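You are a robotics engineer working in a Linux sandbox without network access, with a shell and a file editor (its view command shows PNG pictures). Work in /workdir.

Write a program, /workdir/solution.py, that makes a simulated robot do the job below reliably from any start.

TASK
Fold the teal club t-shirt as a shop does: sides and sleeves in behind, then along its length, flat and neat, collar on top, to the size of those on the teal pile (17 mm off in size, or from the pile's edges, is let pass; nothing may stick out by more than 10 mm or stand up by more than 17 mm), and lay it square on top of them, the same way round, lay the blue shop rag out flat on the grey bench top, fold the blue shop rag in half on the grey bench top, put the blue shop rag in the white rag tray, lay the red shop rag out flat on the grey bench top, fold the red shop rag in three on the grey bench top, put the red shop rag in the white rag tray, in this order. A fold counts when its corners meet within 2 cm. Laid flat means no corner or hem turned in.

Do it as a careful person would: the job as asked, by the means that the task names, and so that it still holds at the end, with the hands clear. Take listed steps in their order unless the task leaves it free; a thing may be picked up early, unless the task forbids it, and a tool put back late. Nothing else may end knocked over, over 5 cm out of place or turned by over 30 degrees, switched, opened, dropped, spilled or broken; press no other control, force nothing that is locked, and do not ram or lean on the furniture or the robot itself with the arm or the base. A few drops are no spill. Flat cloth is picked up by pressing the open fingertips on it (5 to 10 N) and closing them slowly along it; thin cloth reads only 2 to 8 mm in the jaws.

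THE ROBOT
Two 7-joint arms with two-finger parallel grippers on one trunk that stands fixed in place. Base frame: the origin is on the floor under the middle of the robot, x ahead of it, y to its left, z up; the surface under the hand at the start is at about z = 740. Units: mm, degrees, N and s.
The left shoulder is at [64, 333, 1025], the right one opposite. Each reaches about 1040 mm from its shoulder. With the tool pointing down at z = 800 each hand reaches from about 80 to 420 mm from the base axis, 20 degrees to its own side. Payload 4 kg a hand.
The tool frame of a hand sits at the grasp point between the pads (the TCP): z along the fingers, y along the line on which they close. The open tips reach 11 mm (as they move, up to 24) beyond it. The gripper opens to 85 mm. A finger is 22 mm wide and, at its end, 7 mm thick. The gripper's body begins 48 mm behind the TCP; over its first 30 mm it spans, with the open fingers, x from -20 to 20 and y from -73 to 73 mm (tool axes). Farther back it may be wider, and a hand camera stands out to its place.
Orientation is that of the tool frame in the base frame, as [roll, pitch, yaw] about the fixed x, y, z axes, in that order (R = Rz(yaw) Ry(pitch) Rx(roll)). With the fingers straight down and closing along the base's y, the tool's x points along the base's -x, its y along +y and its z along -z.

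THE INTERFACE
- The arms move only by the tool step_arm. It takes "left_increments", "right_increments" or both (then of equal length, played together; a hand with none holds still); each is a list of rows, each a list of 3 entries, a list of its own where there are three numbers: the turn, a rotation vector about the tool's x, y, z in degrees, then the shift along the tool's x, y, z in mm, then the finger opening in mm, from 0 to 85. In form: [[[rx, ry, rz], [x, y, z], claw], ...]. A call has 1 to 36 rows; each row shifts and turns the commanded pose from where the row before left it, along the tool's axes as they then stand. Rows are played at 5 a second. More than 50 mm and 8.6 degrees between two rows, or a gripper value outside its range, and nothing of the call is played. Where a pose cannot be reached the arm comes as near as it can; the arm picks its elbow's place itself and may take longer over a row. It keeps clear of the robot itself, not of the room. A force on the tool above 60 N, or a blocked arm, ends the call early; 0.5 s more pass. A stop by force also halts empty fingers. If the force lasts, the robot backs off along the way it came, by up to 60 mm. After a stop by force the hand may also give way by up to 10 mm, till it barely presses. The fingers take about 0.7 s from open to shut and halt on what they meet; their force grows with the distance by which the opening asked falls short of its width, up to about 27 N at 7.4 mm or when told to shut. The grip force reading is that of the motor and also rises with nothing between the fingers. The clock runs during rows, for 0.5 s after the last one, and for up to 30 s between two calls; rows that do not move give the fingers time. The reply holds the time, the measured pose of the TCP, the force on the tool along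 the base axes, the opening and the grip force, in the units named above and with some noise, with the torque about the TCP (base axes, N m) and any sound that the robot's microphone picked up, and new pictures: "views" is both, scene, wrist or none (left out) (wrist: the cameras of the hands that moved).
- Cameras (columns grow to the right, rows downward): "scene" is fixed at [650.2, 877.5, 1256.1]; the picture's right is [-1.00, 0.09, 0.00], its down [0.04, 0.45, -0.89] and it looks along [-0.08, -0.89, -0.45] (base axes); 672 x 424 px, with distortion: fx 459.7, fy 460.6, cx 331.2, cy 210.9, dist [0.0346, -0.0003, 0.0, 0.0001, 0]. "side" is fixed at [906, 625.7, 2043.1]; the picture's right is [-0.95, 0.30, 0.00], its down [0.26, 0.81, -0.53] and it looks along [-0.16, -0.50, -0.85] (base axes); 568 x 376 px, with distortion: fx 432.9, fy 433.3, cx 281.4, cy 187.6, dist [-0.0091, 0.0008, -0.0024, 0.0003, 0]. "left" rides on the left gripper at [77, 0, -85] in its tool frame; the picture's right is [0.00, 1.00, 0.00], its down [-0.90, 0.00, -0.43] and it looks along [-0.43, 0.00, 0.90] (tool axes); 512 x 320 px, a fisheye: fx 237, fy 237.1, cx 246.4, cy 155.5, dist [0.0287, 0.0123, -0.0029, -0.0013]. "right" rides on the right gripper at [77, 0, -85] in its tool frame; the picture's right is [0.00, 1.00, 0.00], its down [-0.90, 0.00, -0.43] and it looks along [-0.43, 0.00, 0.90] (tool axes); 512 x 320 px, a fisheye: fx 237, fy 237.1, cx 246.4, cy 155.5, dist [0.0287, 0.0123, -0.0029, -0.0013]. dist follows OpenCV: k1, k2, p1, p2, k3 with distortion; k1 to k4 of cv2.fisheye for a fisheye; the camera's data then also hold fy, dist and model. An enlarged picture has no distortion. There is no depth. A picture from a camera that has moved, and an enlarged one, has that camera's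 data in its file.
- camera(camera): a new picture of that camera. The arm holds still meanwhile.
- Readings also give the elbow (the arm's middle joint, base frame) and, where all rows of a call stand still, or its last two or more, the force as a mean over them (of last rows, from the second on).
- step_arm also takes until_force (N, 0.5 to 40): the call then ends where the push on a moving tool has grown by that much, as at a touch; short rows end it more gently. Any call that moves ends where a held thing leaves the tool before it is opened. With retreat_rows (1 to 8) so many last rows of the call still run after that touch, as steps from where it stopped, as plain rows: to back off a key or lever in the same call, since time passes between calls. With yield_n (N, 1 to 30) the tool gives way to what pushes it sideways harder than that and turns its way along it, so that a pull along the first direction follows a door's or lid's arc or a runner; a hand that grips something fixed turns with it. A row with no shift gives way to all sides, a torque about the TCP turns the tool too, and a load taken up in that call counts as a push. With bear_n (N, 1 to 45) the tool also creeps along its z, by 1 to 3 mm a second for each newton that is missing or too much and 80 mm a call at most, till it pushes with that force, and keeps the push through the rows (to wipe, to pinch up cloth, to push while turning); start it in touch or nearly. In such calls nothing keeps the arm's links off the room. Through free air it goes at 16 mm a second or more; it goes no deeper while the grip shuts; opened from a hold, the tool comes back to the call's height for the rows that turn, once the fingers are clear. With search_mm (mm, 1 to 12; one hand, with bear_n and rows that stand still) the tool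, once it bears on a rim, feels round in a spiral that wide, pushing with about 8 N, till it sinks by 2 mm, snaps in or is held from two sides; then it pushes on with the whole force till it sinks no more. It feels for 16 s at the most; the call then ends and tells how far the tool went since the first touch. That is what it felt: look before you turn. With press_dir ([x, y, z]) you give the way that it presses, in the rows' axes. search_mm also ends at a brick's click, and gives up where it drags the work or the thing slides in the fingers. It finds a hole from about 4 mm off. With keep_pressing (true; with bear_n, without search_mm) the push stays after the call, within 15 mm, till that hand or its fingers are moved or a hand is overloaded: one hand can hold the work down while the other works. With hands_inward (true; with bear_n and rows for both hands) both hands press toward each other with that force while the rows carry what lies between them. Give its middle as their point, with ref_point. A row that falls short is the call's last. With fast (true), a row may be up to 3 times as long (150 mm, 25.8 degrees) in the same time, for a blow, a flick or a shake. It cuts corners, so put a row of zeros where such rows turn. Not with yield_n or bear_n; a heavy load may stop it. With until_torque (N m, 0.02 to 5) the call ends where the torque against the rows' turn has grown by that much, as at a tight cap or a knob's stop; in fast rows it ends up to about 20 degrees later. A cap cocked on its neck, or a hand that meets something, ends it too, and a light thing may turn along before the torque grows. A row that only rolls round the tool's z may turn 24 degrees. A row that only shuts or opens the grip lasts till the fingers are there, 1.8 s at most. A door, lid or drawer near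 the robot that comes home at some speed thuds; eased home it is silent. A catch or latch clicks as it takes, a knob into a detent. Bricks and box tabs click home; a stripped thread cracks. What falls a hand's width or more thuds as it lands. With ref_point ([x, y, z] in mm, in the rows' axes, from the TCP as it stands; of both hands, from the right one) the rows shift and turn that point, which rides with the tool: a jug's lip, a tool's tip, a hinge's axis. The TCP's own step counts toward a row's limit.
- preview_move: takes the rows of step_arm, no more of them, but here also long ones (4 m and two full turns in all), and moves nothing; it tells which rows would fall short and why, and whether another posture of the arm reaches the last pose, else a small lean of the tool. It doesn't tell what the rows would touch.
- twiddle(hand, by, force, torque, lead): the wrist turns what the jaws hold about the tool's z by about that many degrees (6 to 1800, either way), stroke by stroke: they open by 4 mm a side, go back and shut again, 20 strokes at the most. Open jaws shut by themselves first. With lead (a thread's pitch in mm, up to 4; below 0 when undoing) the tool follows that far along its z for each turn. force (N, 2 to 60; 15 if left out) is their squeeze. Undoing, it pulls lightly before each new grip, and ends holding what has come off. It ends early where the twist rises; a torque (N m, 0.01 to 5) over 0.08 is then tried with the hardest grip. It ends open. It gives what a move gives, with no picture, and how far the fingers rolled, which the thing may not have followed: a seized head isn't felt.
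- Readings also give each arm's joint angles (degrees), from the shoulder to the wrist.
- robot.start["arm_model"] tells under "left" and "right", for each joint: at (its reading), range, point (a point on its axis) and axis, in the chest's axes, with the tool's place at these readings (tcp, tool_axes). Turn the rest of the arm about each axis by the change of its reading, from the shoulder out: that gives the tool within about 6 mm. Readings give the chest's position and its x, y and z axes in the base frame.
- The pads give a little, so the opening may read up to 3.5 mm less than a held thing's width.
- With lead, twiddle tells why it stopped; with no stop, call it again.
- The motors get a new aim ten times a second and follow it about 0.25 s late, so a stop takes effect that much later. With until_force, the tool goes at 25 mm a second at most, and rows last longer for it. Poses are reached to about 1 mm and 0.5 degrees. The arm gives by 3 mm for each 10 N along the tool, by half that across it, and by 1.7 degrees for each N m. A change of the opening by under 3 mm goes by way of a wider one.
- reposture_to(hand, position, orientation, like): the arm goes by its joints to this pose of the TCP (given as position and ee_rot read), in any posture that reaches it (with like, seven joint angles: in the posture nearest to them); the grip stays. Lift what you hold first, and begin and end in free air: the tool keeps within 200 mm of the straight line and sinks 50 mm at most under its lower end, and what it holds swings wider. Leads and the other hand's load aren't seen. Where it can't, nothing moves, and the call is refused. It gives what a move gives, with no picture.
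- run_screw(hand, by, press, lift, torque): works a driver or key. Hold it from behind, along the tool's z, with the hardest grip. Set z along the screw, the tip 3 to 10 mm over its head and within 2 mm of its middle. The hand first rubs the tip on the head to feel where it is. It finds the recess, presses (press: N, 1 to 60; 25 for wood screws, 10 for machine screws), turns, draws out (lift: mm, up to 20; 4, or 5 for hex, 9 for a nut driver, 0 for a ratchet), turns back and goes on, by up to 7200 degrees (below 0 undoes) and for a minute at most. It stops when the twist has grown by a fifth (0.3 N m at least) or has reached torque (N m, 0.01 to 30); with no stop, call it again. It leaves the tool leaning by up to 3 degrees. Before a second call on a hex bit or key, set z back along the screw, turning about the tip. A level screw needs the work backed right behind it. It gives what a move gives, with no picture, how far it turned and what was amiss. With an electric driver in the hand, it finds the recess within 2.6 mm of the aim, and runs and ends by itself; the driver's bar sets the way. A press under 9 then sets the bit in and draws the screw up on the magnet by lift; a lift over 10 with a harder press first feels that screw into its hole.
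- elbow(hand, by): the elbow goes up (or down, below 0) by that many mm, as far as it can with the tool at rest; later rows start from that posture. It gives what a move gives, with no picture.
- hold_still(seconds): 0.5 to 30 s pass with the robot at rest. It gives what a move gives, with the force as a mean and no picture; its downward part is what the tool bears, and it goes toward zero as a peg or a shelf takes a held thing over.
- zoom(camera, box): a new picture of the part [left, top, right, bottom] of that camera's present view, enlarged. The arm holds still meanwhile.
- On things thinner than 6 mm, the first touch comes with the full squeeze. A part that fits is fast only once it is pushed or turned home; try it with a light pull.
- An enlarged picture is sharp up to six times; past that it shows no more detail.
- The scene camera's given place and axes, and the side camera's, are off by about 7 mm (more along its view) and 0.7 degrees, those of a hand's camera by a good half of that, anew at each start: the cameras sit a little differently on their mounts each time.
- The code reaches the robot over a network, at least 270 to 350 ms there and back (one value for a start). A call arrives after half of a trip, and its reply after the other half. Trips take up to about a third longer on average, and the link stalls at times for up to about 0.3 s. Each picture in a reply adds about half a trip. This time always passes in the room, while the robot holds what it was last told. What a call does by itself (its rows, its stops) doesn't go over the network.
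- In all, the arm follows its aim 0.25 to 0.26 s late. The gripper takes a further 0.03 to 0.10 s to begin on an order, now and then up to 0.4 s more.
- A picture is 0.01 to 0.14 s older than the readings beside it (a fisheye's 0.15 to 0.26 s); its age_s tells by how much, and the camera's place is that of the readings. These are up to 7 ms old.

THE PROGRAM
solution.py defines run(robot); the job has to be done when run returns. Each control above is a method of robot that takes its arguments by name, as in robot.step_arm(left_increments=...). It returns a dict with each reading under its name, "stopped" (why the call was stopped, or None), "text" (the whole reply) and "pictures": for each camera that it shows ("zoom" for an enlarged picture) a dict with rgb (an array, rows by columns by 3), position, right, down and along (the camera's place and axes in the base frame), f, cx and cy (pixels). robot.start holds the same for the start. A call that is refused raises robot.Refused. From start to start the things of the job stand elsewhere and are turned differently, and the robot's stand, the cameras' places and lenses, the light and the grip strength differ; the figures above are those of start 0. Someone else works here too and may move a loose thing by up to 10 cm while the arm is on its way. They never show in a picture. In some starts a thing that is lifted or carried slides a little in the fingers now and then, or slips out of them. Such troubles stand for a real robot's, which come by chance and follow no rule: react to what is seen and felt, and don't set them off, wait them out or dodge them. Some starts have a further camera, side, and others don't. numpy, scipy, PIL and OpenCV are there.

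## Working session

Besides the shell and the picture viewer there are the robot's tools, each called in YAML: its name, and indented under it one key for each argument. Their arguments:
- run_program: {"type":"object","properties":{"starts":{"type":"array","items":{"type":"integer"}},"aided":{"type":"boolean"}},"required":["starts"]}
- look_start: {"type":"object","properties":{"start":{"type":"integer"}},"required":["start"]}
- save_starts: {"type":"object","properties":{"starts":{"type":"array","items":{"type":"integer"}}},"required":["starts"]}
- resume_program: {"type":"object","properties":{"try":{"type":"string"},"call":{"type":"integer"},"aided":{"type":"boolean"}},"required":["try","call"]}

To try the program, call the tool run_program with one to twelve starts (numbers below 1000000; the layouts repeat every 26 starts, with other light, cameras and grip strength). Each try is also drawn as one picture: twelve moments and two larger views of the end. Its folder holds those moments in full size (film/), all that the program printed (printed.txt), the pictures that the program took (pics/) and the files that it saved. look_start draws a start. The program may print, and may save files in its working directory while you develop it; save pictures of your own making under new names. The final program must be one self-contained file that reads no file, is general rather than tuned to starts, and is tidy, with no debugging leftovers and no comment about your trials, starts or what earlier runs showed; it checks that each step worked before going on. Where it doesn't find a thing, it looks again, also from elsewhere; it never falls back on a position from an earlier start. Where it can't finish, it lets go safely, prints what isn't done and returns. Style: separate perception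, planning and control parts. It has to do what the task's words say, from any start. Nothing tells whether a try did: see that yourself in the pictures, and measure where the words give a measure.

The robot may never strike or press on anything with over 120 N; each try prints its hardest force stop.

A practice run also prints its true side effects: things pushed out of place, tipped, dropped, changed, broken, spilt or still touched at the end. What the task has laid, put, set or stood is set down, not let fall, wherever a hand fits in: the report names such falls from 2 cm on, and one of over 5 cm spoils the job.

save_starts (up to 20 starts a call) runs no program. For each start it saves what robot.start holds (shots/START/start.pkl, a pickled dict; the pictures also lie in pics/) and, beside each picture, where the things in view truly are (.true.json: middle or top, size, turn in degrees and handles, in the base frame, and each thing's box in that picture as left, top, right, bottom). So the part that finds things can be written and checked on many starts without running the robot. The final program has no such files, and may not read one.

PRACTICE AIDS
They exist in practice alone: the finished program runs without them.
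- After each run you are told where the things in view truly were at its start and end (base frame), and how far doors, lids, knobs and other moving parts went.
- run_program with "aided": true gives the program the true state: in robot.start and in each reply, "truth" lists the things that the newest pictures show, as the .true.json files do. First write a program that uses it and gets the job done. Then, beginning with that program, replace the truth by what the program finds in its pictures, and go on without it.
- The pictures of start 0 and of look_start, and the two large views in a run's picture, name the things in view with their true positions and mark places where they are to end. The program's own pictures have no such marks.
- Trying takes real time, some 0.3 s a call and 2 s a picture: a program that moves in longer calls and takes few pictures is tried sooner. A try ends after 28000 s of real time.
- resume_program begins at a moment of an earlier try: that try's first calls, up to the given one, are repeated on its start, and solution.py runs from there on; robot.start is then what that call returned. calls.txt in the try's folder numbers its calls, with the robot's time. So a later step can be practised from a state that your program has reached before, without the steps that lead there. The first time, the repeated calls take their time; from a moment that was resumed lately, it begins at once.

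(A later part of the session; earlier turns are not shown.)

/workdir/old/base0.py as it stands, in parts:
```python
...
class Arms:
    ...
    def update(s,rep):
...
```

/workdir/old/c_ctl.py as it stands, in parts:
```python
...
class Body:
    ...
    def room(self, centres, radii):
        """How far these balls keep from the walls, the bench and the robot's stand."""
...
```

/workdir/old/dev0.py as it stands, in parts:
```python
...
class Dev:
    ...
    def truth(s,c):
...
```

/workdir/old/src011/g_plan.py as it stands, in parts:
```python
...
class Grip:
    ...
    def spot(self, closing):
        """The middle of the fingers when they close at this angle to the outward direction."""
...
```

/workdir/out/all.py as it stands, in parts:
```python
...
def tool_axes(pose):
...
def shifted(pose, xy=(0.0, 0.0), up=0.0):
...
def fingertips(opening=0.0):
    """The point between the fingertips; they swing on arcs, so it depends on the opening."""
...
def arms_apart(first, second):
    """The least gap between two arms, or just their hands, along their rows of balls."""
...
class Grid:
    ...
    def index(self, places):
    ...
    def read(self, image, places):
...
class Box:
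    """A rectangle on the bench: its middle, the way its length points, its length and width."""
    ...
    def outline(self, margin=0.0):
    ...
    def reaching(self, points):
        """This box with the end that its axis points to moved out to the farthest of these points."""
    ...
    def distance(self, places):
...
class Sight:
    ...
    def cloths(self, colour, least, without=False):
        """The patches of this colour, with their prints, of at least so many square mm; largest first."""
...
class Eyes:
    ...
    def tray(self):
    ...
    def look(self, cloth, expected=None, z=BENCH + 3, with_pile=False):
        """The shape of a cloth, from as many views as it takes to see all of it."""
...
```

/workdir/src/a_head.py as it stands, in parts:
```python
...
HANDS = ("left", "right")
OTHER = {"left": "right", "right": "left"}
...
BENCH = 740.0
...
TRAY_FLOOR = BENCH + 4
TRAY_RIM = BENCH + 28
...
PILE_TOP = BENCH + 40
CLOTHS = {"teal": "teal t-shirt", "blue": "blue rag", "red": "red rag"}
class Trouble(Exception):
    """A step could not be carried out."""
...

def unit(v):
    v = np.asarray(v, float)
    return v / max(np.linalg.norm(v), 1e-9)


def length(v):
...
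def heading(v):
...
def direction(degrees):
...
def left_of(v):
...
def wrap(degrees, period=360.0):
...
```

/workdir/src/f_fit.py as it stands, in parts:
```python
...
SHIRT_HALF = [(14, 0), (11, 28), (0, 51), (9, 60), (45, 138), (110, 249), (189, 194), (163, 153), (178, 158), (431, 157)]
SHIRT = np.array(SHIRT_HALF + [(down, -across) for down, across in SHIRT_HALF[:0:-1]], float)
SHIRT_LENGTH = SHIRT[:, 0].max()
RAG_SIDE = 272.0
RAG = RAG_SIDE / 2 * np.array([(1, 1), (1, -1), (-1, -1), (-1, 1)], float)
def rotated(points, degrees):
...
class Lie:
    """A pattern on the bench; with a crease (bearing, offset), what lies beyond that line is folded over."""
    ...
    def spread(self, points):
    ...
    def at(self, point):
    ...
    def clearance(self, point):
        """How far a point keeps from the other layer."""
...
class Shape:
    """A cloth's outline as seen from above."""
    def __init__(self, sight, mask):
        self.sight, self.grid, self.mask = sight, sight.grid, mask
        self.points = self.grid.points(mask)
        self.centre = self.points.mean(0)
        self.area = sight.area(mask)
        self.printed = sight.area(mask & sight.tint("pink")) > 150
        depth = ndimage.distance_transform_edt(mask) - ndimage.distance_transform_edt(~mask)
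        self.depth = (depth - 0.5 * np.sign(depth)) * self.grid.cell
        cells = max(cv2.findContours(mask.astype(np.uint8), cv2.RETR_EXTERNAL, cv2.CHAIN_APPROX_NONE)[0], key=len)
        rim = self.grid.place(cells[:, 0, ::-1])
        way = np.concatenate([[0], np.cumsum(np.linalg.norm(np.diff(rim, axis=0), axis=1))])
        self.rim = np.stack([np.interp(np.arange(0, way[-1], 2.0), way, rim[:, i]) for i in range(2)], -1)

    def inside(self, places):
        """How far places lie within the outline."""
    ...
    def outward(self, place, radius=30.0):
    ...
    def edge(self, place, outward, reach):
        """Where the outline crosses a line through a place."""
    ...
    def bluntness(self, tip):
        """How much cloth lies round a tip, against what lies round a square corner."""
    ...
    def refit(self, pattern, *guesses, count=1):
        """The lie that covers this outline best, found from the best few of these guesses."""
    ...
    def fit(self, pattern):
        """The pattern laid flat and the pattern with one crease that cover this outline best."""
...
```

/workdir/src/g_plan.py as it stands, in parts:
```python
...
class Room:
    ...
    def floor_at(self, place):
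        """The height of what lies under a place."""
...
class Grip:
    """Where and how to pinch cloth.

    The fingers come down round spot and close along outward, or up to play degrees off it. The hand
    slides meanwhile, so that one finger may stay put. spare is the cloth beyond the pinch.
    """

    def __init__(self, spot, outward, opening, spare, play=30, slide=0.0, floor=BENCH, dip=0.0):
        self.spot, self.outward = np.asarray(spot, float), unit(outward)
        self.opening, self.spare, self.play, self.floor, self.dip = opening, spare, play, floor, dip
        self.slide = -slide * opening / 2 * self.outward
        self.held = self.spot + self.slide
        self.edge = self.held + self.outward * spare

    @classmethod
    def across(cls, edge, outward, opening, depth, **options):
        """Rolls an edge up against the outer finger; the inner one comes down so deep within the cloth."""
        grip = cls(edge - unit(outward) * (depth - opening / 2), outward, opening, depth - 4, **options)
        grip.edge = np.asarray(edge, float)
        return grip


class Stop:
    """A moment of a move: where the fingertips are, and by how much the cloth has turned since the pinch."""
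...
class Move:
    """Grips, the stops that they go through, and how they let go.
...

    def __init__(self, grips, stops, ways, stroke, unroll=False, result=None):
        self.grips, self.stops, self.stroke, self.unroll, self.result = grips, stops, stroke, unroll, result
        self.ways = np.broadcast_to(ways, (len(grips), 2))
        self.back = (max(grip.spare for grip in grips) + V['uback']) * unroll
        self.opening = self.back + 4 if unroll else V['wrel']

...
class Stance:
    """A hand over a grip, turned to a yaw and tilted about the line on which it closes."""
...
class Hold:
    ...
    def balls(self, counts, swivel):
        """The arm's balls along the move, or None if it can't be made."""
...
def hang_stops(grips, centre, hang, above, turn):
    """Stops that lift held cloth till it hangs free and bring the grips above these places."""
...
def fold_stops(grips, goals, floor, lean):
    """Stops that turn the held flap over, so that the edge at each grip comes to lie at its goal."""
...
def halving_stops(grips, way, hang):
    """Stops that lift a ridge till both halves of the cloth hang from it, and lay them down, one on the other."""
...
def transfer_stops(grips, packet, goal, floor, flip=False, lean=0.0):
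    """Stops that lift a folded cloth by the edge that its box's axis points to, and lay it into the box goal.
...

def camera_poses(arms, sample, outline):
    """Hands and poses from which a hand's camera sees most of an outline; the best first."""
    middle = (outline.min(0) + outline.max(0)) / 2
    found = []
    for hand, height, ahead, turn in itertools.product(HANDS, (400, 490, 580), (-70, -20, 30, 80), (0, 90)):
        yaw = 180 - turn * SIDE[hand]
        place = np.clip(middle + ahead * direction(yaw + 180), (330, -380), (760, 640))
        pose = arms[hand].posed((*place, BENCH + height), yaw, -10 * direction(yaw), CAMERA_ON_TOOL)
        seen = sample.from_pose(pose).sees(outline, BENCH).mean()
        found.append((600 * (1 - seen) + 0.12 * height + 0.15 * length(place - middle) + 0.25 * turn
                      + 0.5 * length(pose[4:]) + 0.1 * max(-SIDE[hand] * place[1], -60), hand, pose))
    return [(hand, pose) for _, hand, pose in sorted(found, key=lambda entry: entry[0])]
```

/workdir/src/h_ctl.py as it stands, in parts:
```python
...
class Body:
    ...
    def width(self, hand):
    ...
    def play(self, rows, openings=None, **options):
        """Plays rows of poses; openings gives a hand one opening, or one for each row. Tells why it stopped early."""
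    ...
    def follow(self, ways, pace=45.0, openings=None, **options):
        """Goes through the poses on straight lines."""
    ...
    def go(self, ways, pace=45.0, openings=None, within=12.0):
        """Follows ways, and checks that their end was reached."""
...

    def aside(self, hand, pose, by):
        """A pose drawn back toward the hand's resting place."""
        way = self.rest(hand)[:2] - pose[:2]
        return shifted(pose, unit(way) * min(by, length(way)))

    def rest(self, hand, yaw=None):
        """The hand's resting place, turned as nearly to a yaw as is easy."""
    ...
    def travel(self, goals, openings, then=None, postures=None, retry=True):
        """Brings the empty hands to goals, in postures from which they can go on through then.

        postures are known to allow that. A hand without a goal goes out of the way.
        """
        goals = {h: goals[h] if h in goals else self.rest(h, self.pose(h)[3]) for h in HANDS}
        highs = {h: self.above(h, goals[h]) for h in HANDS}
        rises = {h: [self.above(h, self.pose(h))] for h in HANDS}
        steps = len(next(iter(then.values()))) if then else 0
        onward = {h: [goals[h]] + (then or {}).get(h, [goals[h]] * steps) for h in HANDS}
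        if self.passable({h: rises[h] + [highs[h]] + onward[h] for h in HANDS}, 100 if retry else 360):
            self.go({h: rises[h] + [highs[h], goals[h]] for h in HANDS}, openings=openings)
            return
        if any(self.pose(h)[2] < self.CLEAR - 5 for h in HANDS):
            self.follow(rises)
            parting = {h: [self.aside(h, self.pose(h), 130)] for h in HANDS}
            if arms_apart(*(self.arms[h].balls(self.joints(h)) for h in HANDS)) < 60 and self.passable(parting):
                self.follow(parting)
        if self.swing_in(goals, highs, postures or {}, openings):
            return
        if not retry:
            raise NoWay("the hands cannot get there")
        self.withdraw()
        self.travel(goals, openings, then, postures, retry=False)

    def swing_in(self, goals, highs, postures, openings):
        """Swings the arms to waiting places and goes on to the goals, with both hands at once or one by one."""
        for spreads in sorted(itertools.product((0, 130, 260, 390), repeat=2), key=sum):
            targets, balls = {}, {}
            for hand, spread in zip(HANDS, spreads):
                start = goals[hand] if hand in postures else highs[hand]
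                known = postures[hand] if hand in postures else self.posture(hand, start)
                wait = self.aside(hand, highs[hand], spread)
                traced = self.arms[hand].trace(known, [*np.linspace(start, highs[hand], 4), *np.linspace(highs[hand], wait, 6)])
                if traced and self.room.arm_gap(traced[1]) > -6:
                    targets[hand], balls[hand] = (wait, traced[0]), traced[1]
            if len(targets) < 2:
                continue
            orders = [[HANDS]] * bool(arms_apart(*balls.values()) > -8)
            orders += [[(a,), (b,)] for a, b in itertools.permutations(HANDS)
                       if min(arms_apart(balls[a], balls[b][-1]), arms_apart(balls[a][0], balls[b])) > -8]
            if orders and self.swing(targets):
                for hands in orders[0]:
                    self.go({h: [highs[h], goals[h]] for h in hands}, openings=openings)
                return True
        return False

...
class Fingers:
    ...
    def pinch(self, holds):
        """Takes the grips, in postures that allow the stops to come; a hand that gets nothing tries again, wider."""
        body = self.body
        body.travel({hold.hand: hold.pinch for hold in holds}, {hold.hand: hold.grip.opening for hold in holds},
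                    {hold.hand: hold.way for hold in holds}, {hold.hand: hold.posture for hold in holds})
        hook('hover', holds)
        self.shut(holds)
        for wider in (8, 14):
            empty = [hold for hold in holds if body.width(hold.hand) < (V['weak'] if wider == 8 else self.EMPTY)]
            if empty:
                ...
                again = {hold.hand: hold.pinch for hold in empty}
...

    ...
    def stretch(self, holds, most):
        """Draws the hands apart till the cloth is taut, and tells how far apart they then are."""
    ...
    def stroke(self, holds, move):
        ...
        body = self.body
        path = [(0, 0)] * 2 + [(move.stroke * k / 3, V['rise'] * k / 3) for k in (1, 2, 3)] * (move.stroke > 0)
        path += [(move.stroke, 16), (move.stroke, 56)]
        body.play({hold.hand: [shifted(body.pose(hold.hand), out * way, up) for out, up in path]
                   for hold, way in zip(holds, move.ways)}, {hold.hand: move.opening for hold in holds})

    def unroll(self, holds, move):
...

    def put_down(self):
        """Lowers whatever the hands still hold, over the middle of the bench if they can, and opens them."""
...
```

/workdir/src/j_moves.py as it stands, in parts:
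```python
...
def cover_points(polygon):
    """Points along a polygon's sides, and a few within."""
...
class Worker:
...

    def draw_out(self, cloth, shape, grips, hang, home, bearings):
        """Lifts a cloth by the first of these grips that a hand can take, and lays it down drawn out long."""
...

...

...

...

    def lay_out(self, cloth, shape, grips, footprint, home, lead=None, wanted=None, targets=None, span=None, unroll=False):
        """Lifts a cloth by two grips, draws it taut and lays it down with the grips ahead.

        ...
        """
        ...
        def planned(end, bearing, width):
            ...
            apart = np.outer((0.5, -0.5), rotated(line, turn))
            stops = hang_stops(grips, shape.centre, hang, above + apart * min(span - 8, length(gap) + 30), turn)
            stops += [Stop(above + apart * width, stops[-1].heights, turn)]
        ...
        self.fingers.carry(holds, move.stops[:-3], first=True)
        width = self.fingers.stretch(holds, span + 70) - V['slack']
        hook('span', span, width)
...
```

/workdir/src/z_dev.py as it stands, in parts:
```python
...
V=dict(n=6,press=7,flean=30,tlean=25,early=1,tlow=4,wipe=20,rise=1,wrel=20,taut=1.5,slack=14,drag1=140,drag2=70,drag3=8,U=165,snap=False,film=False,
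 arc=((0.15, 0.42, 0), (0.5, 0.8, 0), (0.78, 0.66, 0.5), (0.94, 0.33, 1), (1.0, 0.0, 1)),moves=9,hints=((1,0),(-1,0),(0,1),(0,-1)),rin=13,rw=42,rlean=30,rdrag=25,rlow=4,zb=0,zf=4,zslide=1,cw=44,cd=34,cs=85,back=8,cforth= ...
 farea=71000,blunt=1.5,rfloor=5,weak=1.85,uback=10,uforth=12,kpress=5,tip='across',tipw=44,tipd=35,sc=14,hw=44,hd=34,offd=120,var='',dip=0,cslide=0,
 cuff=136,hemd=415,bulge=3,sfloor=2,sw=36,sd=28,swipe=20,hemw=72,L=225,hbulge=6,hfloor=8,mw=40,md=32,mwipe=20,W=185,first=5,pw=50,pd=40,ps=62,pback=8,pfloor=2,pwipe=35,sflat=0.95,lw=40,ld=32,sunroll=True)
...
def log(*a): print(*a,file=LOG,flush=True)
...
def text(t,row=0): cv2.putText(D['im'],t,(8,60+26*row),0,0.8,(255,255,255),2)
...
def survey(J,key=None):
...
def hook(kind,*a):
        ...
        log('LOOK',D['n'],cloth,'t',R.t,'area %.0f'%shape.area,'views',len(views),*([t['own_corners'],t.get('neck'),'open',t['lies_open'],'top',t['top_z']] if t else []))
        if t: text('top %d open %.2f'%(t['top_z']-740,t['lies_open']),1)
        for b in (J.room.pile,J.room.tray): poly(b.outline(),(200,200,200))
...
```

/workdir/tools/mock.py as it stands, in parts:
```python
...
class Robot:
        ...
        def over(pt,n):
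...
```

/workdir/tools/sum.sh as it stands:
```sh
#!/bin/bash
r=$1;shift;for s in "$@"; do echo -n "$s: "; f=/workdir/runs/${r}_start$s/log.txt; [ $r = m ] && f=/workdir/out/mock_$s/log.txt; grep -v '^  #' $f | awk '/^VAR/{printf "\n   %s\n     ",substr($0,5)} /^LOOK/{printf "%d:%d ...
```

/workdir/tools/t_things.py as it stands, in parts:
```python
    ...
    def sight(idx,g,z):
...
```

View /workdir/runs/022_start11/film.png

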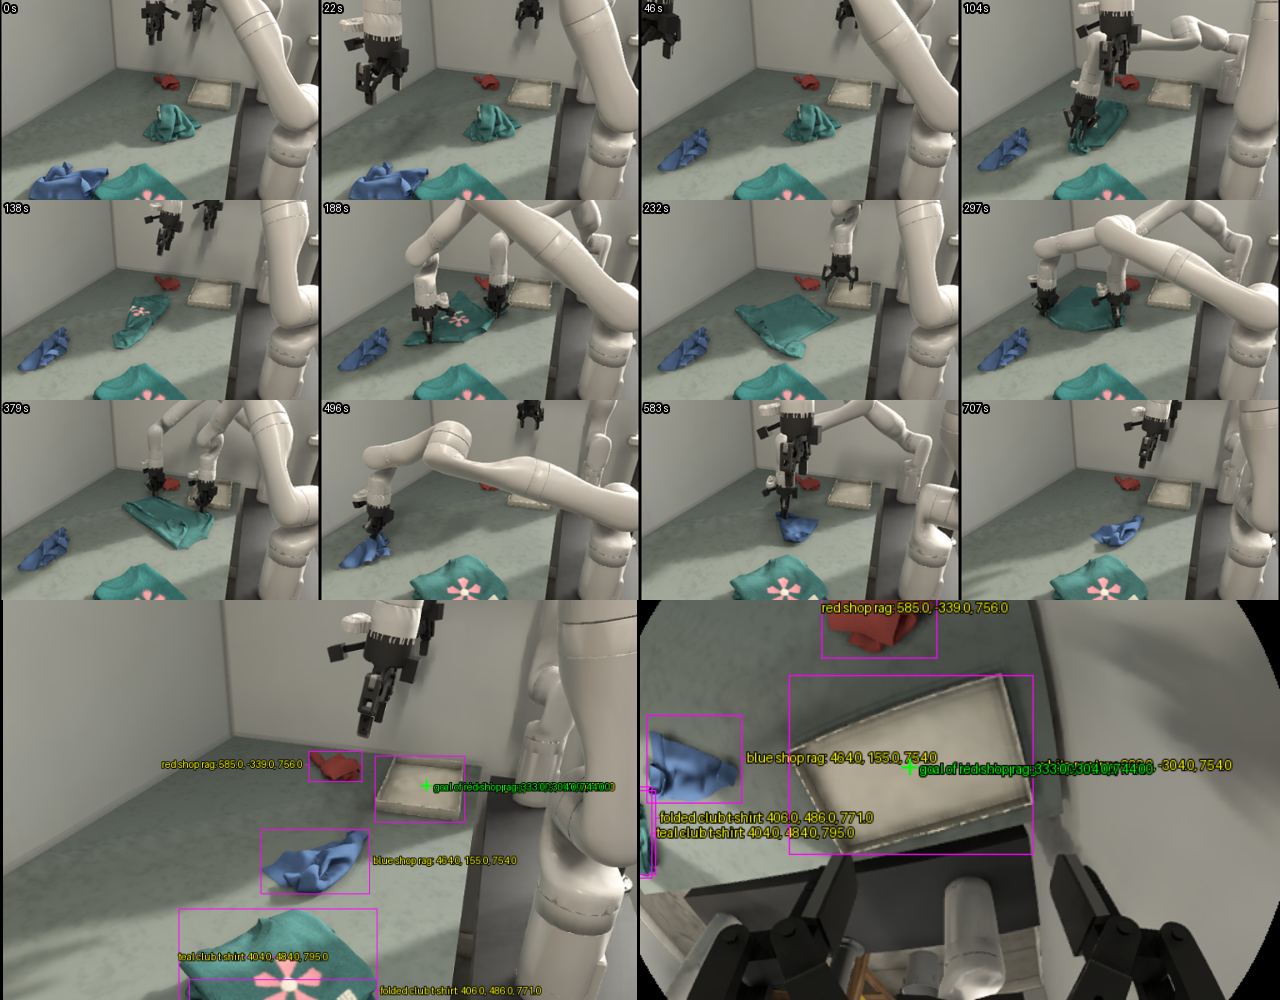

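```bash
cd /workdir; python3 tools/grid.py 022 0.42 'o0[6-9].jpg' 7 15 3; grep -E 'PLAN|PINCHED|SPAN|FIT|GAPS' runs/022_start7/log.txt | sed -n 12,44p | cut -c1-200; cat src/b_kin.py | sed -n 1,75p
```

```text
GAPS [ -68.5 -115.9 -123.9   -2.2 -115.2  -22.6  -40.8  -12.5]
PLAN lay the teal t-shirt out #41 l [589. 312.] [175.  -0.   0.] -> [680. 259.] [186.   0.   0.] r [ 497. -183.] [158.   0.   0.] -> [ 680. -219.] [169.   0.   0.]
PINCHED 3.1 2.3
SPAN 477.85459397947244 502.12444783507124
FIT flat 0.672 creased 0.932 True
GAPS [   3.9 -105.3  -22.1  -48.8 -117.2  -17.2    0.4  -47. ]
PLAN lay the teal t-shirt out #52 l [646. 260.] [201.   0.  -0.] -> [ 730. -120.] [140.  15. -10.] r [414.  23.] [249.   0.  -0.] -> [430. -40.] [189.   0.   0.]
PINCHED 2.7 4.6
SPAN 310.0 315.7372043673066
FIT flat 0.853 creased 0.855 False
GAPS [-72.7 -10.   -4.5  -0.1 -17.9 -15.2  -2.8 -73.7]
PLAN lay the teal t-shirt out #63 l [422. -56.] [142.   0.   0.] -> [338. 191.] [84.  0.  0.] r [ 735. -149.] [191.  -0.   0.] -> [ 418. -109.] [132.   0.   0.]
PINCHED 5.6 5.9
SPAN 310.0 321.9599220389426
FIT flat 0.868 creased 0.877 False
GAPS [-58.4 -27.7  -9.8   0.8 -12.  -12.3  -1.9 -46.8]
PLAN lay the teal t-shirt out #74 l [312. 190.] [87.  0.  0.] -> [338. 191.] [87.  0.  0.] r [ 397. -126.] [135.   0.   0.] -> [ 418. -109.] [136.   0.   0.]
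PINCHED 4.0 5.5
SPAN 310.0 313.41406600277617
FIT flat 0.858 creased 0.874 False
GAPS [-60.8 -31.4 -11.2  -1.7 -10.  -14.    0.8 -54. ]
PLAN lay the teal t-shirt out #85 l [312. 191.] [87.  0.  0.] -> [338. 191.] [88.  0.  0.] r [ 393. -125.] [136.   0.   0.] -> [ 418. -109.] [137.   0.   0.]
PINCHED 5.6 4.7
SPAN 310.0 313.09078226812267
FIT flat 0.850 creased 0.865 False
GAPS [-66.4 -37.3  -8.7   0.3  -5.7 -14.6  -2.4 -59.9]
PLAN lay the teal t-shirt out #96 l [615. 326.] [159.  -0.   0.] -> [659. 268.] [151.   0.   0.] r [740.  34.] [249.   5.  14.] -> [735. -16.] [241.   8.   4.]
PINCHED 2.0 4.4
SPAN 294.0 294.3539987783562
FIT flat 0.941 creased 0.956 False
GAPS [-11.2 -37.   -8.2   4.4  -5.7 -16.5 -44.6   0.1]
PLAN lay the teal t-shirt out #109 l [318. 176.] [83.  0.  0.] -> [338. 191.] [83.  0.  0.] r [ 408. -148.] [132.   0.   0.] -> [ 418. -109.] [131.   0.   0.]
PINCHED 2.7 2.3

# ======================================================================================
# Kinematics
# ======================================================================================
# A pose is [x, y, z, yaw, lean_x, lean_y]: the TCP's place, the turn about the fingers
# (not wrapped, so that it also tells which way round the wrist goes) and the angle by
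# which the fingers lean away from straight down, as a vector along the bench.

FINGERS_DOWN = np.diag([-1.0, 1.0, -1.0])
CAMERA_ON_TOOL = np.array([77.0, 0.0, -85.0])
CAMERA_AXES = np.array([[0.0, 1.0, 0.0], [-0.902, 0.0, -0.432], [-0.432, 0.0, 0.902]])
HAND_BALLS = np.array([(0, 0, -240), (0, 0, -170), (0, 0, -110), (0, 0, -65), CAMERA_ON_TOOL,
                       (0, 45, -55), (0, -45, -55), (0, 0, -15), (0, 0, 22)], float)
BALL_RADII = np.array([52, 52, 52, 65, 55, 50, 50, 55, 50, 48, 48, 42, 28, 22, 22, 26, 18], float)
ROW_TURN = 7.9


def turn_matrix(axis, radians):
    x, y, z = axis
    c, s = math.cos(radians), math.sin(radians)
    k = 1 - c
    return np.array([[c + x * x * k, x * y * k - z * s, x * z * k + y * s],
                     [y * x * k + z * s, c + y * y * k, y * z * k - x * s],
                     [z * x * k - y * s, z * y * k + x * s, c + z * z * k]])


def lean_matrix(lean):
    size = math.hypot(lean[0], lean[1])
    if size < 1e-6:
        return np.eye(3)
    return turn_matrix((lean[1] / size, -lean[0] / size, 0.0), math.radians(size))


def tool_axes(pose):
    return lean_matrix(pose[4:6]) @ turn_matrix((0, 0, 1), math.radians(pose[3])) @ FINGERS_DOWN


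def tool_at(place, yaw, lean=(0.0, 0.0), point=(0.0, 0.0, 0.0)):
    """The pose that puts a point of the tool at a place."""
    pose = np.array([*place, yaw, *lean], float)
    pose[:3] -= tool_axes(pose) @ point
    return pose


def shifted(pose, xy=(0.0, 0.0), up=0.0):
    return pose + (*xy, up, 0.0, 0.0, 0.0)


def turn_vector(matrix):
    axis = 0.5 * np.array([matrix[2, 1] - matrix[1, 2], matrix[0, 2] - matrix[2, 0],
                           matrix[1, 0] - matrix[0, 1]])
    sine = length(axis)
    return axis if sine < 1e-9 else axis * math.atan2(sine, (np.trace(matrix) - 1) / 2) / sine


def fingertips(opening=0.0):
    """The point between the fingertips; they swing on arcs, so it depends on the opening."""
    return np.array([0.0, 0.0, 24.0 - 57.0 + math.sqrt(57.0 ** 2 - (opening / 2 - 5.0) ** 2)])


class Arm:
    """The joints of one arm."""

    def __init__(self, model, chest):
        self.at = np.array(model["at"], float)
        self.low, self.high = np.array(model["range"], float).T
        self.points = np.array(model["point"], float) + chest
        self.axes = np.array([unit(a) for a in model["axis"]])
        self.tcp = np.array(model["tcp"], float) + chest
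        self.tool = Rotation.from_matrix(np.array(model["tool_axes"], float).T).as_matrix()
        self.shoulder = np.array([*self.points[0, :2], self.points[1, 2]])
        self.upper = length(self.points[3] - self.shoulder)
        self.fore = length(self.points[5] - self.points[3])
        self.hand = length(self.tcp - self.points[5])
        self.roll_sense = np.sign(self.axes[6] @ self.tool[:, 2])
```

View /workdir/out/m.png

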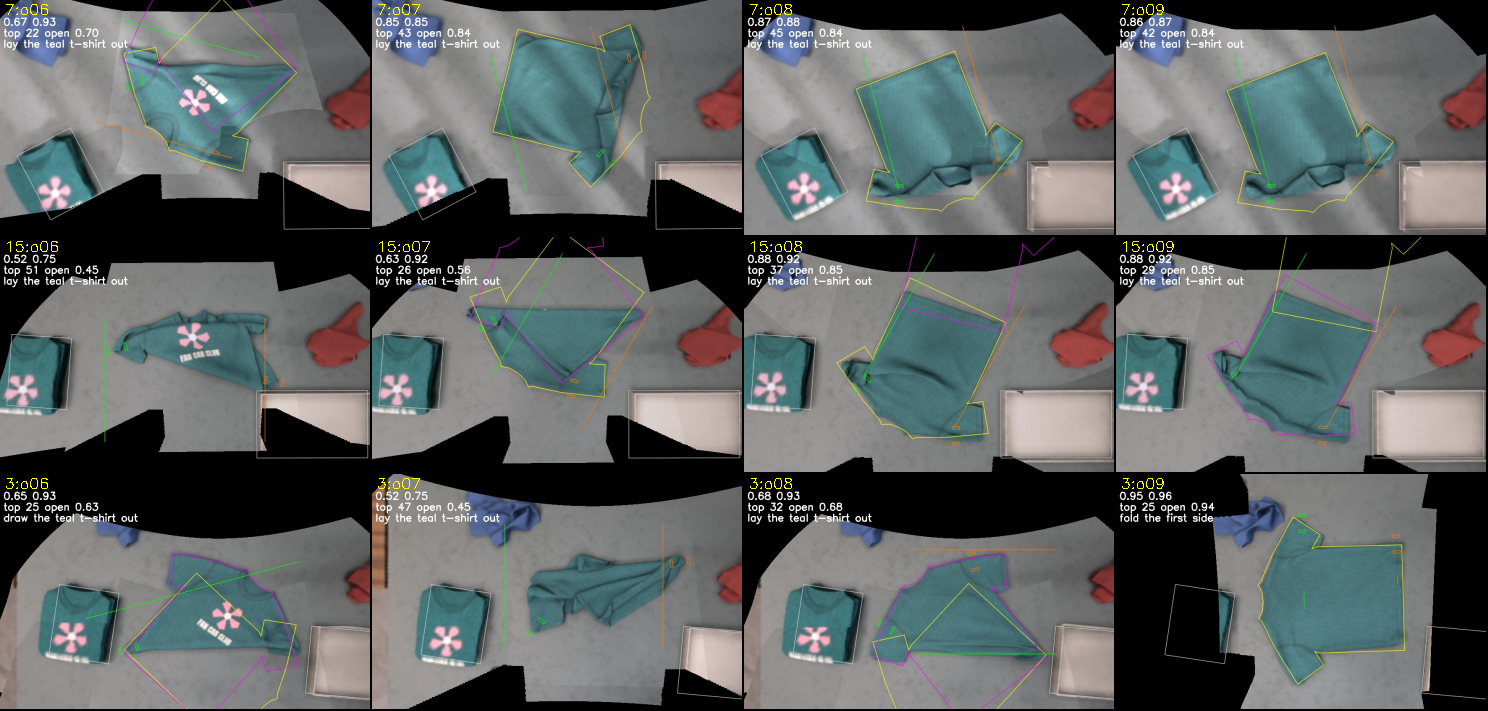

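```bash
cd /workdir; cp -r src old/src022; python3 - <<'E'
import re
def sub(f,a,b,n=1):
    s=open(f).read();assert s.count(a)>=1,(f,a);open(f,'w').write(s.replace(a,b) if n==0 else s.replace(a,b,n))
g='src/g_plan.py'
sub(g,"""    slides meanwhile, so that one finger may stay put. spare is the cloth beyond the pinch.
    \"\"\"

    def __init__(self, spot, outward, opening, spare, play=30, slide=0.0, floor=BENCH, dip=0.0):
        self.spot, self.outward = np.asarray(spot, float), unit(outward)
""","""    slides meanwhile, so that one finger may stay put. spare is the cloth beyond the pinch, and least
    is what the jaws should read.
    \"\"\"

    def __init__(self, spot, outward, opening, spare, play=30, slide=0.0, floor=BENCH, dip=0.0, least=1.85):
        self.spot, self.outward, self.least = np.asarray(spot, float), unit(outward), least
""")
sub(g,"def __init__(self, grips, stops, ways, stroke, unroll=False, result=None):","def __init__(self, grips, stops, ways, stroke, unroll=False, result=None, opening=20.0, rise=1.0):")
sub(g,"self.opening = self.back + 4 if unroll else V['wrel']","self.opening, self.rise = self.back + 4 if unroll else opening, rise")
sub(g,'''def camera_poses(''','''def level_stops(grips, packet, goal, floor):
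    """Stops that carry a folded cloth level, from its box into the box goal."""
    turn = wrap(heading(goal.axis) - heading(packet.axis))
    held = np.array([grip.held for grip in grips]) - packet.centre
    stops = [Stop(packet.centre + (goal.centre - packet.centre) * share + rotated(held, share * turn), TRAY_RIM + 50, share * turn, pace=18)
             for share in np.linspace(0, 1, 2 + int(abs(turn) / 30))]
    return stops + [Stop(stops[-1].places, floor + 4, turn, pace=12)]


def camera_poses(''')
h='src/h_ctl.py'
sub(h,'''    def aside(self, hand, pose, by):
        """A pose drawn back toward the hand's resting place."""
        way = self.rest(hand)[:2] - pose[:2]
        return shifted(pose, unit(way) * min(by, length(way)))
''','''    def aside(self, hand, poses, by):
        """A hand's pose drawn back toward its resting place and away from the other hand."""
        pose = poses[hand]
        way = self.rest(hand)[:2] - pose[:2]
        return shifted(pose, unit(unit(way) + 0.7 * unit(pose[:2] - poses[OTHER[hand]][:2])) * min(by, length(way) + 40))
''')
sub(h,"self.aside(h, self.pose(h), 130)","self.aside(h, {k: self.pose(k) for k in HANDS}, 130)")
sub(h,"self.aside(hand, highs[hand], spread)","self.aside(hand, highs, spread)")
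sub(h,"arms_apart(balls[a][0], balls[b])) > -8]","arms_apart(balls[a][0], balls[b]) + 18) > 10]")
sub(h,"(V['weak'] if wider == 8 else self.EMPTY)","(hold.grip.least if wider == 8 else self.EMPTY)")
sub(h,"V['rise'] * k / 3","move.rise * k / 3")
sub(h,"for hold, way in zip(holds, move.ways)}, {hold.hand: move.opening for hold in holds})","for hold, way in zip(holds, move.ways)},\n                  {hold.hand: max(move.opening, body.width(hold.hand) + 17) for hold in holds})")
sub(h,'''    def put_down(self):''','''    def iron(self, hold):
        """Pins the cloth with the inner finger and slides the outer one out over its edge."""
        body, hand, grip, axes = self.body, hold.hand, hold.grip, tool_axes(hold.pinch)
        jaws = unit(axes[:2, 1]) * np.sign(axes[:2, 1] @ grip.outward)

        def pose(opening, height):
            shift = axes @ (fingertips(grip.opening) - fingertips(opening))
            return shifted(hold.pinch, shift[:2] + jaws * (opening - grip.opening) / 2, shift[2] + height - Stance.HOVER)

        body.travel({hand: pose(8, 35)}, {hand: 8}, {hand: [pose(8, 5)]}, {hand: hold.posture})
        body.go({hand: [pose(8, 5)]})
        openings = np.concatenate([[8] * 4, np.linspace(8, grip.opening, 10), [grip.opening]])
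        body.play({hand: [shifted(pose(opening, 0), (0.3 * (k % 2), 0)) for k, opening in enumerate(openings)]},
                  {hand: openings}, bear_n=V['ipress'])
        body.follow({hand: [shifted(body.pose(hand), up=45)]})

    def pat(self, hold, stops):
        """Takes the shut fingers through stops."""
        self.body.travel({hold.hand: hold.pinch}, {hold.hand: 2}, {hold.hand: hold.way}, {hold.hand: hold.posture})
        self.body.go(self.ways([hold], stops), 48)

    def put_down(self):''')
j='src/j_moves.py'
sub(j,'''    def draw_out(''','''    def iron(self, tip, outward):
        """Smooths a corner of a cloth outward."""
        grip = Grip(tip - 9 * outward, outward, 62, 0, play=20, dip=V['idip'])
        holds = self.holds(Move([grip], [Stop(grip.spot, BENCH + 50)], outward, 0))
        if holds:
            hook('plan', 'iron', [grip], holds, holds[0].stops)
            self.fingers.iron(holds[0])

    def pat(self, spots, floor):
        """Pats a cloth flat at these spots."""
        stops = [Stop(spot, floor + height) for spot in spots for height in (47, V['plow'], V['plow'], 47)]
        holds = self.holds(Move([Grip(spots[0], (0, 1), 2, 0, play=60, floor=floor + 45)], stops, (0, 1), 0))
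        if holds:
            hook('plan', 'pat', [holds[0].grip], holds, stops)
            self.fingers.pat(holds[0], stops)

    def draw_out(''')
sub(j,"targets=None, span=None, unroll=False):","targets=None, span=None, unroll=False, most=None):")
sub(j,"self.fingers.stretch(holds, span + 70)","self.fingers.stretch(holds, most or span + 70)")
sub(j,"stops = hang_stops(grips, shape.centre, hang, above","stops = hang_stops(grips, shape.centre, hang + grips[0].floor - BENCH, above")
a='src/a_head.py'
sub(a,'''def unit(v):''','''class Untidy(Trouble):
    """A fold did not come out well; it is undone by lifting the cloth at a spot."""

    def __init__(self, flaw, shape, spot):
        super().__init__(flaw)
        self.shape, self.spot = shape, spot


def unit(v):''')
E
cat > src/k_job.py <<'E'


def farthest_tips(shape, place, count=4):
    """The outline's tips that lie farthest from a place, well apart from each other."""
    tips = []
    for point in shape.rim[np.argsort(-np.linalg.norm(shape.rim - place, axis=1))]:
        if len(tips) < count and all(length(point - tip) > 70 for tip in tips):
            tips.append(point)
    return tips


def two_ends(shape):
    first = farthest_tips(shape, shape.centre, 1)[0]
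    second = farthest_tips(shape, first, 1)[0]
    return farthest_tips(shape, second, 1)[0], second


def third_tip(shape, a, b):
    """The point of the outline that lies farthest from the line through two others."""
    return shape.rim[np.abs((shape.rim - a) @ left_of(unit(b - a))).argmax()]


def tip_grip(shape, tip, opening=44, **options):
    return Grip.across(tip, shape.outward(tip), opening, opening - 9, play=45, **options)


def top_grips(room, spot):
    """Grips that take the top layer of a cloth, away from its edges."""
    return [Grip(spot, direction(angle), 46, 23, play=45, floor=room.floor_at(spot)) for angle in (0, 90)]


def is_free(shape, lie, point):
    """Whether a point of the pattern's outline shows where it should, clear of the other layer."""
    return lie.clearance(point) > 12 and abs(shape.inside(lie.at(point))) < 28


def as_planned(place, outward, reach):
    """Stands in for Shape.edge where a move is only thought through."""
    return place


def shoulder(across):
    half = np.array(SHIRT_HALF[3:6], float)
    return np.array([np.interp(abs(across), half[:, 1], half[:, 0]), across])


def side_folds(edge, lie, side, crease, outward):
    """The ways to fold one side of the shirt, with its sleeve, in over the line through crease."""
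    grips = [Grip.across(edge(lie.spread((down, side * across)), outward, 50), outward, V['sw'], V['sd'], play=25, slide=V['sslide'], least=V['sleast'])
             for down, across in ((V['cuff'], 231), (V['hemd'], 157))]
    goals = [grip.edge - 2 * ((grip.edge - crease) @ outward + more) * outward for grip, more in zip(grips, (V['bulge'], V['bulge'] + V['taper']))]
    return (Move(grips, fold_stops(grips, goals, BENCH + V['sfloor'], lean), -outward, V['swipe'], opening=V['sopen'], rise=V['srise']) for lean in (V['slean'], 12))


def hem_folds(edge, strip):
    """The ways to fold the hem of the strip, whose axis points to the collar, up toward the collar."""
    crease = strip.at(strip.size[0] / 2 - V['L'], 0)
    grips = [Grip.across(edge(strip.at(-strip.size[0] / 2, across), -strip.axis, 30), -strip.axis, V['mw'], V['md'], play=25, slide=V['mslide'])
             for across in (V['hemw'], -V['hemw'])]
    goals = [grip.edge + 2 * ((crease - grip.edge) @ strip.axis - V['hbulge']) * strip.axis for grip in grips]
    return (Move(grips, fold_stops(grips, goals, BENCH + V['hfloor'], lean), strip.axis, V['mwipe']) for lean in (30, 12, 0))


def fold_grips(edge, packet):
    """Grips on the fold that the packet's axis points to."""
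    return [Grip.across(edge(packet.at(packet.size[0] / 2, across), packet.axis, 25), packet.axis, V['pw'], V['pd'], play=20, slide=V['pslide'], dip=V['pdip'])
            for across in (V['ps'], -V['ps'])]


def pile_transfers(edge, packet, pile):
    """The ways to lift the packet by its fold and lay it on the pile, turned over."""
    grips, goal = fold_grips(edge, packet), Box(pile.at(V['pback'], 0), -pile.axis, packet.size)
    for lean in sorted({V['tlean'], V['tlean'] / 2, 0}, reverse=True):
        yield Move(grips, transfer_stops(grips, packet, goal, PILE_TOP + V['pfloor'], True, lean), goal.axis, V['pwipe'], result=goal, opening=30)


class ShirtWork:
    """Lays the shirt flat, face down; folds it; and turns it over onto the pile."""

    HOME = np.array([520.0, 20.0])
    DETOUR = 500.0

    def __init__(self, worker):
        self.worker, self.eyes, self.room = worker, worker.eyes, worker.room
        self.cloth, self.name = "teal", CLOTHS["teal"]
        self.lies, self.limit = [], math.inf

    def clear_pile(self):
        """Takes any rag that lies on the pile or against it out of the way."""
        for cloth in ("blue", "red"):
            for _ in range(4):
                shape = self.room.cloths.get(cloth)
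                if shape and self.room.pile.distance(shape.rim).min() > 45:
                    break
                shape = self.eyes.look(cloth)
                grips = [tip_grip(shape, tip) for tip in farthest_tips(shape, self.room.pile.centre)
                         if self.room.pile.distance(tip) > 45]
                expected = None
                try:
                    expected, _ = self.worker.draw_out(cloth, shape, grips + top_grips(self.room, shape.middle), 330,
                                                       np.array([800.0, self.room.left - 200]), range(0, 360, 30))
                except Trouble as trouble:
                    hook('trouble', trouble)
                    self.worker.fingers.put_down()
                self.eyes.look(cloth, expected)

    def cost(self, moves):
        """What the first of these moves that the arms allow would cost them; infinite if there is none."""
        return next((holds[0].cost + 60 * rank for rank, holds in enumerate(map(self.worker.holds, moves)) if holds), math.inf)

    def effort(self, lie):
        """What it would cost the arms to fold the shirt from where it lies flat, and to put it away."""
        down, half, total = direction(lie.angle), V['W'] / 2, 0.0
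        folds = [side_folds(as_planned, lie, side, lie.at((0, side * half)), side * left_of(down)) for side in (1, -1)]
        for moves in folds + [hem_folds(as_planned, Box(lie.at((SHIRT_LENGTH / 2, 0)), -down, (SHIRT_LENGTH, 2 * half)))]:
            total += self.cost(moves)
            if total == math.inf:
                return total
        packet = Box(lie.at((V['L'] / 2, 0)), down, (V['L'], 2 * half))
        return total + min(self.cost(pile_transfers(as_planned, packet, self.room.pile)), self.DETOUR)

    def good_lies(self):
        """The lies of the flat shirt from which all of the folding can be done; the easiest first."""
        def bother(places, bearing):
            middles, hems = (places + direction(bearing) * SHIRT_LENGTH * share for share in (0.5, 1))
            return (0.3 * np.linalg.norm(middles - self.HOME, axis=1) + np.maximum(hems[:, 0] - 780, 0)
                    + 0.3 * abs(wrap(bearing, 180)) + 0.3 * abs(wrap(bearing - heading(self.room.pile.axis))))

        found = []
        for bearings in (range(-75, 76, 15), range(135, 226, 15)):
            placings = self.room.placings("teal", cover_points((SHIRT - (5, 0)) * (1, 1.06)), bearings, bother)
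            for origin, angle, cost in itertools.islice(placings, 12):
                lie = Lie(SHIRT, *origin, angle)
                found.append((cost + self.effort(lie), lie))
                if sum(cost < self.DETOUR for cost, _ in found) >= 5:
                    break
            if sum(cost < self.DETOUR for cost, _ in found) >= 2:
                break
        hook('lies', *['%.0f:%d,%d,%d' % (cost, *lie.origin, lie.angle) for cost, lie in found])
        found.sort(key=lambda entry: entry[0])
        self.limit = found[0][0] + 130
        return [lie for cost, lie in found if cost < self.limit]

    def flatten(self, expected=None, done=()):
        done = list(done)
        self.lies = self.lies or self.good_lies()
        for count in range(V['moves']):
            shape = self.eyes.look("teal", expected)
            flat, creased = shape.fit(SHIRT)
            lie = creased if creased.score > flat.score + 0.035 else flat
            hook('fit', shape, lie, flat, creased)
            hook('gaps', shape.inside(flat.spread(SHIRT[[2, 5, 6, 9, 10, 13, 14, 17]])))
            if flat.score > V['sflat'] - 0.01 * (count > 10) and not shape.printed:
                if self.effort(flat) < self.limit + 20 * count:
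                    return shape, flat
                self.lies.sort(key=lambda good: length(good.origin - flat.origin) < 50 and abs(wrap(good.angle - flat.angle)) < 15)
            try:
                expected, move = self.open(shape, lie, done)
            except Trouble as trouble:
                hook('trouble', trouble)
                self.worker.fingers.put_down()
                expected, move = None, ("slip", None)
            done.append(move)
        raise Trouble("the t-shirt does not come to lie flat")

    def lays(self, shape, lie):
        """The ways to lay the shirt out by its shoulders or by the corners of its hem, as arguments of lay_out."""
        shoulders, hems = [shoulder(V['U']), shoulder(-V['U'])], [SHIRT[9], SHIRT[10]]
        for kind, pair, ahead in (("shoulders", shoulders, -1), ("hem", hems, 1)):
            if all(is_free(shape, lie, p) for p in pair) and lie.over(pair[0]) == lie.over(pair[1]):
                face_up = shape.printed == (lie.over(pair[0]) == lie.over((150, 0)))
                ways = [lie.way(p, (ahead, (0.45 if ahead < 0 else 1) * np.sign(p[1]))) for p in pair]
                edges = [(shape.edge if ahead < 0 else shape.tip)(lie.at(p), way, 35) for p, way in zip(pair, ways)]
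                line, bearing = pair[0][0] - 20 * ahead, 90 - 90 * ahead
                yield kind, dict(grips=[Grip.across(edge, way, V['lw'], V['ld']) for edge, way in zip(edges, ways)],
                                 footprint=(SHIRT * (1, 1.08) - (line, 0)) * ahead, home=self.HOME,
                                 wanted=bearing + (self.lies[0].angle if self.lies else 0),
                                 lead=lie.way(pair[0], (ahead, 0)) * (-1 if face_up else 1), span=2 * pair[0][1] - 20,
                                 targets=[(good.at((line, 0)), good.angle + bearing) for good in self.lies])

    def open(self, shape, lie, done):
        """One move toward having the shirt flat, face down and in a good lie.

        done holds the moves so far: their kind and the place held.
        """
        worker, kinds = self.worker, [move[0] for move in done]
        misled = shape.area < 100000 and len(kinds) > 1 and set(kinds[-2:]) <= {"shoulders", "hem"}
        lays = list(self.lays(shape, lie)) if lie.score > 0.84 and not misled else []
        lays += [(kind, dict(lay, targets=None)) for kind, lay in lays]
        for kind, lay in sorted(lays, key=lambda entry: kinds[-1:] == [entry[0]]):
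            if kinds[-2:] != [kind] * 2:
                with contextlib.suppress(NoWay):
                    hook('kind', kind)
                    return worker.lay_out("teal", shape, **lay), (kind, None)
        ends, drawn = two_ends(shape), kinds[-1:] == ["draw"]
        third = third_tip(shape, *ends)
        if drawn and (length(ends[0] - ends[1]) > 465 or kinds[-2:] == ["draw"] * 2):
            with contextlib.suppress(NoWay):
                hook('kind', 'ends')
                return worker.lay_out("teal", shape, [tip_grip(shape, tip, V['ew']) for tip in ends],
                                      np.array([(0.0, 265), (0, -265), (-300, -150), (-300, 150)]), self.HOME, most=580), ("ends", None)
        if not drawn and shape.area > 60000 and kinds[-2:] != ["third"] * 2:
            for end in sorted(ends, key=lambda end: -length(end - third)):
                with contextlib.suppress(NoWay):
                    hook('kind', 'third')
                    return worker.lay_out("teal", shape, [tip_grip(shape, tip, V['ew']) for tip in (third, end)],
                                          np.array([(0.0, 230), (0, -230), (-390, -160), (-390, 160)]), self.HOME, most=560), ("third", None)
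        tips = farthest_tips(shape, done[-1][1] if drawn else shape.centre)
        if not drawn and shape.area > 60000:
            tips.insert(0, third)
        if not done and V['clear']:
            tips = [corner.tip for corner in shape.corners() if corner.flaw < 20] + tips
        hook('kind', 'draw')
        return self.draw(shape, [tip_grip(shape, tip, V['dw'], least=0.6) for tip in tips] + top_grips(self.room, shape.middle))

    def draw(self, shape, grips):
        expected, place = self.worker.draw_out("teal", shape, grips, 520, self.HOME + (60, 0), (90, 270, 75, 105, 255, 285))
        return expected, ("draw", place)

    def fold(self, shape, lie):
        """Folds the flat shirt; gives its shape and its box, whose axis points away from the collar."""
        worker, out = self.worker, left_of(direction(lie.angle))
        worker.move("fold the first side", side_folds(shape.edge, lie, 1, lie.at((0, V['W'] / 2 + V['first'])), out))
        shape = self.eyes.look("teal")
        crease = np.array([shape.edge(lie.at((down, V['W'] / 2 - 10)), out, 50) for down in np.linspace(70, 400, 12)])
        hook('crease', (crease - lie.origin) @ out)
        down = rotated(unit(crease[6:10].mean(0) - crease[:4].mean(0)), math.degrees(V['taper'] / 280))
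        moved = shape.refit(SHIRT, [*lie.origin, lie.angle, heading(out), V['W'] / 2])
        hook('fit', shape, moved, lie, moved)
        if moved.score > 0.92 and abs(wrap(moved.angle - lie.angle)) < 15:
            hook('moved', (moved.origin - lie.origin) @ out, moved.angle - lie.angle)
            lie = moved
        worker.move("fold the second side", side_folds(shape.edge, lie, -1, crease[:5].mean(0) - left_of(down) * V['W2'], -left_of(down)))
        shape = self.eyes.look("teal", z=BENCH + 6)
        strip = shape.box(-down).reaching(shape.rim)
        hook('box', strip)
        if V['pat1']:
            worker.pat([strip.at(strip.size[0] / 2 - down, across * way) for down, way in ((90, 1), (120, -1), (150, 1))
                        for across in (-45, -15, 15, 45)], BENCH)
            shape = self.eyes.look("teal", z=BENCH + 6)
            strip = shape.box(strip.axis).reaching(shape.rim)
        worker.move("fold the hem up", hem_folds(shape.edge, strip))
        return self.look_at_packet(Box(strip.at((strip.size[0] - V['L']) / 2, 0), -strip.axis, (V['L'], V['W'])))

    def turns(self, shape, packet):
        """Moves that put the packet down elsewhere on the bench; first those to where it can go on the pile from."""
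        grips, pile = fold_grips(shape.edge, packet), self.room.pile

        def bother(places, bearing):
            return (0.4 * np.linalg.norm(places - self.HOME, axis=1) + abs(wrap(bearing - heading(pile.axis)))
                    + 3 * max(abs(wrap(bearing - heading(packet.axis))) - 90, 0))

        footprint = cover_points(Box((0, 0), (1, 0), packet.size + 60).outline())
        goals = [Box(place, direction(bearing), packet.size) for place, bearing, _ in
                 itertools.islice(self.room.placings("teal", footprint, range(0, 360, 15), bother), 8)]
        handy = (goal for goal in goals if self.cost(pile_transfers(as_planned, goal, pile)) < math.inf)
        for goal in itertools.chain(handy, goals):
            yield Move(grips, transfer_stops(grips, packet, goal, BENCH + 4), goal.axis, 20, result=goal, opening=30)

    def put_away(self, shape, packet):
        pile = self.eyes.pile()
        for _ in range(3):
            if self.cost(pile_transfers(shape.edge, packet, pile)) < math.inf:
                break
            goal = self.worker.move("turn the t-shirt", self.turns(shape, packet))
            shape, packet = self.look_at_packet(goal)
        self.worker.move("put the t-shirt on the pile", pile_transfers(shape.edge, packet, pile))
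        return self.look_at_pile()

    def look_at_pile(self):
        pile = self.room.pile
        shape = self.eyes.look("teal", pile.outline(10), z=PILE_TOP + 12, with_pile=True)
        local = pile.local(shape.rim)
        hook('box', Box(pile.at(*(local.max(0) + local.min(0)) / 2), pile.axis, np.ptp(local, axis=0)), local.min(0), local.max(0), pile.centre, heading(pile.axis))
        return shape

    def look_at_packet(self, expected):
        """The packet's shape and its box, whose axis points to its fold."""
        shape = self.eyes.look("teal", expected.outline(), z=BENCH + 10)
        box = shape.box(-expected.axis).reaching(shape.rim)
        hook('box', box)
        return shape, Box(box.centre, -box.axis, box.size)
E
python3 - <<'E'
def sub(f,a,b,n=1):
    s=open(f).read();assert s.count(a)>=1,(f,a);open(f,'w').write(s.replace(a,b,n))
sub('/workdir/src/f_fit.py',"        cells = max(cv2.findContours","        self.middle = self.grid.place(np.unravel_index(depth.argmax(), depth.shape))\n        cells = max(cv2.findContours")
E
cat > src/l_rags.py <<'E'


def showing_hems(shape):
    """The pairs of square corners that are the two ends of one hem; the clearest first."""
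    found = []
    for a, b in itertools.combinations(shape.corners(), 2):
        line, span = unit(b.tip - a.tip), length(b.tip - a.tip)
        out = left_of(line) * np.sign(left_of(line) @ a.outward)
        askew = max(abs(wrap(heading(a.outward) - heading(out - line))), abs(wrap(heading(b.outward) - heading(out + line))))
        if RAG_SIDE - 40 < span < RAG_SIDE + 16 and askew < 24 and max(a.flaw, b.flaw) < 24:
            found.append((a.flaw + b.flaw + 0.5 * askew + 0.4 * abs(span - RAG_SIDE) + 0.1 * abs(wrap(heading(out), 180)), a, b, out))
    return [entry[1:] for entry in sorted(found, key=lambda entry: entry[0])]


def corner_grip(shape, corner, out):
    """A grip near a square corner, on the side that faces out."""
    toward = min(corner.ways, key=lambda way: abs(way @ out))
    return Grip.across(shape.edge(corner.tip + V['sc'] * toward, out, 15), out, V['hw'], V['hd'], play=20)


def hem_grip(shape, corner, side, distance):
    """A grip on one of a corner's sides."""
    way = corner.ways[side]
    out = left_of(way) * np.sign(left_of(way) @ corner.outward)
    return Grip.across(shape.edge(corner.tip + distance * way, out, 20), out, V['hw'], V['hd'], play=30)


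def spread_corners(shape):
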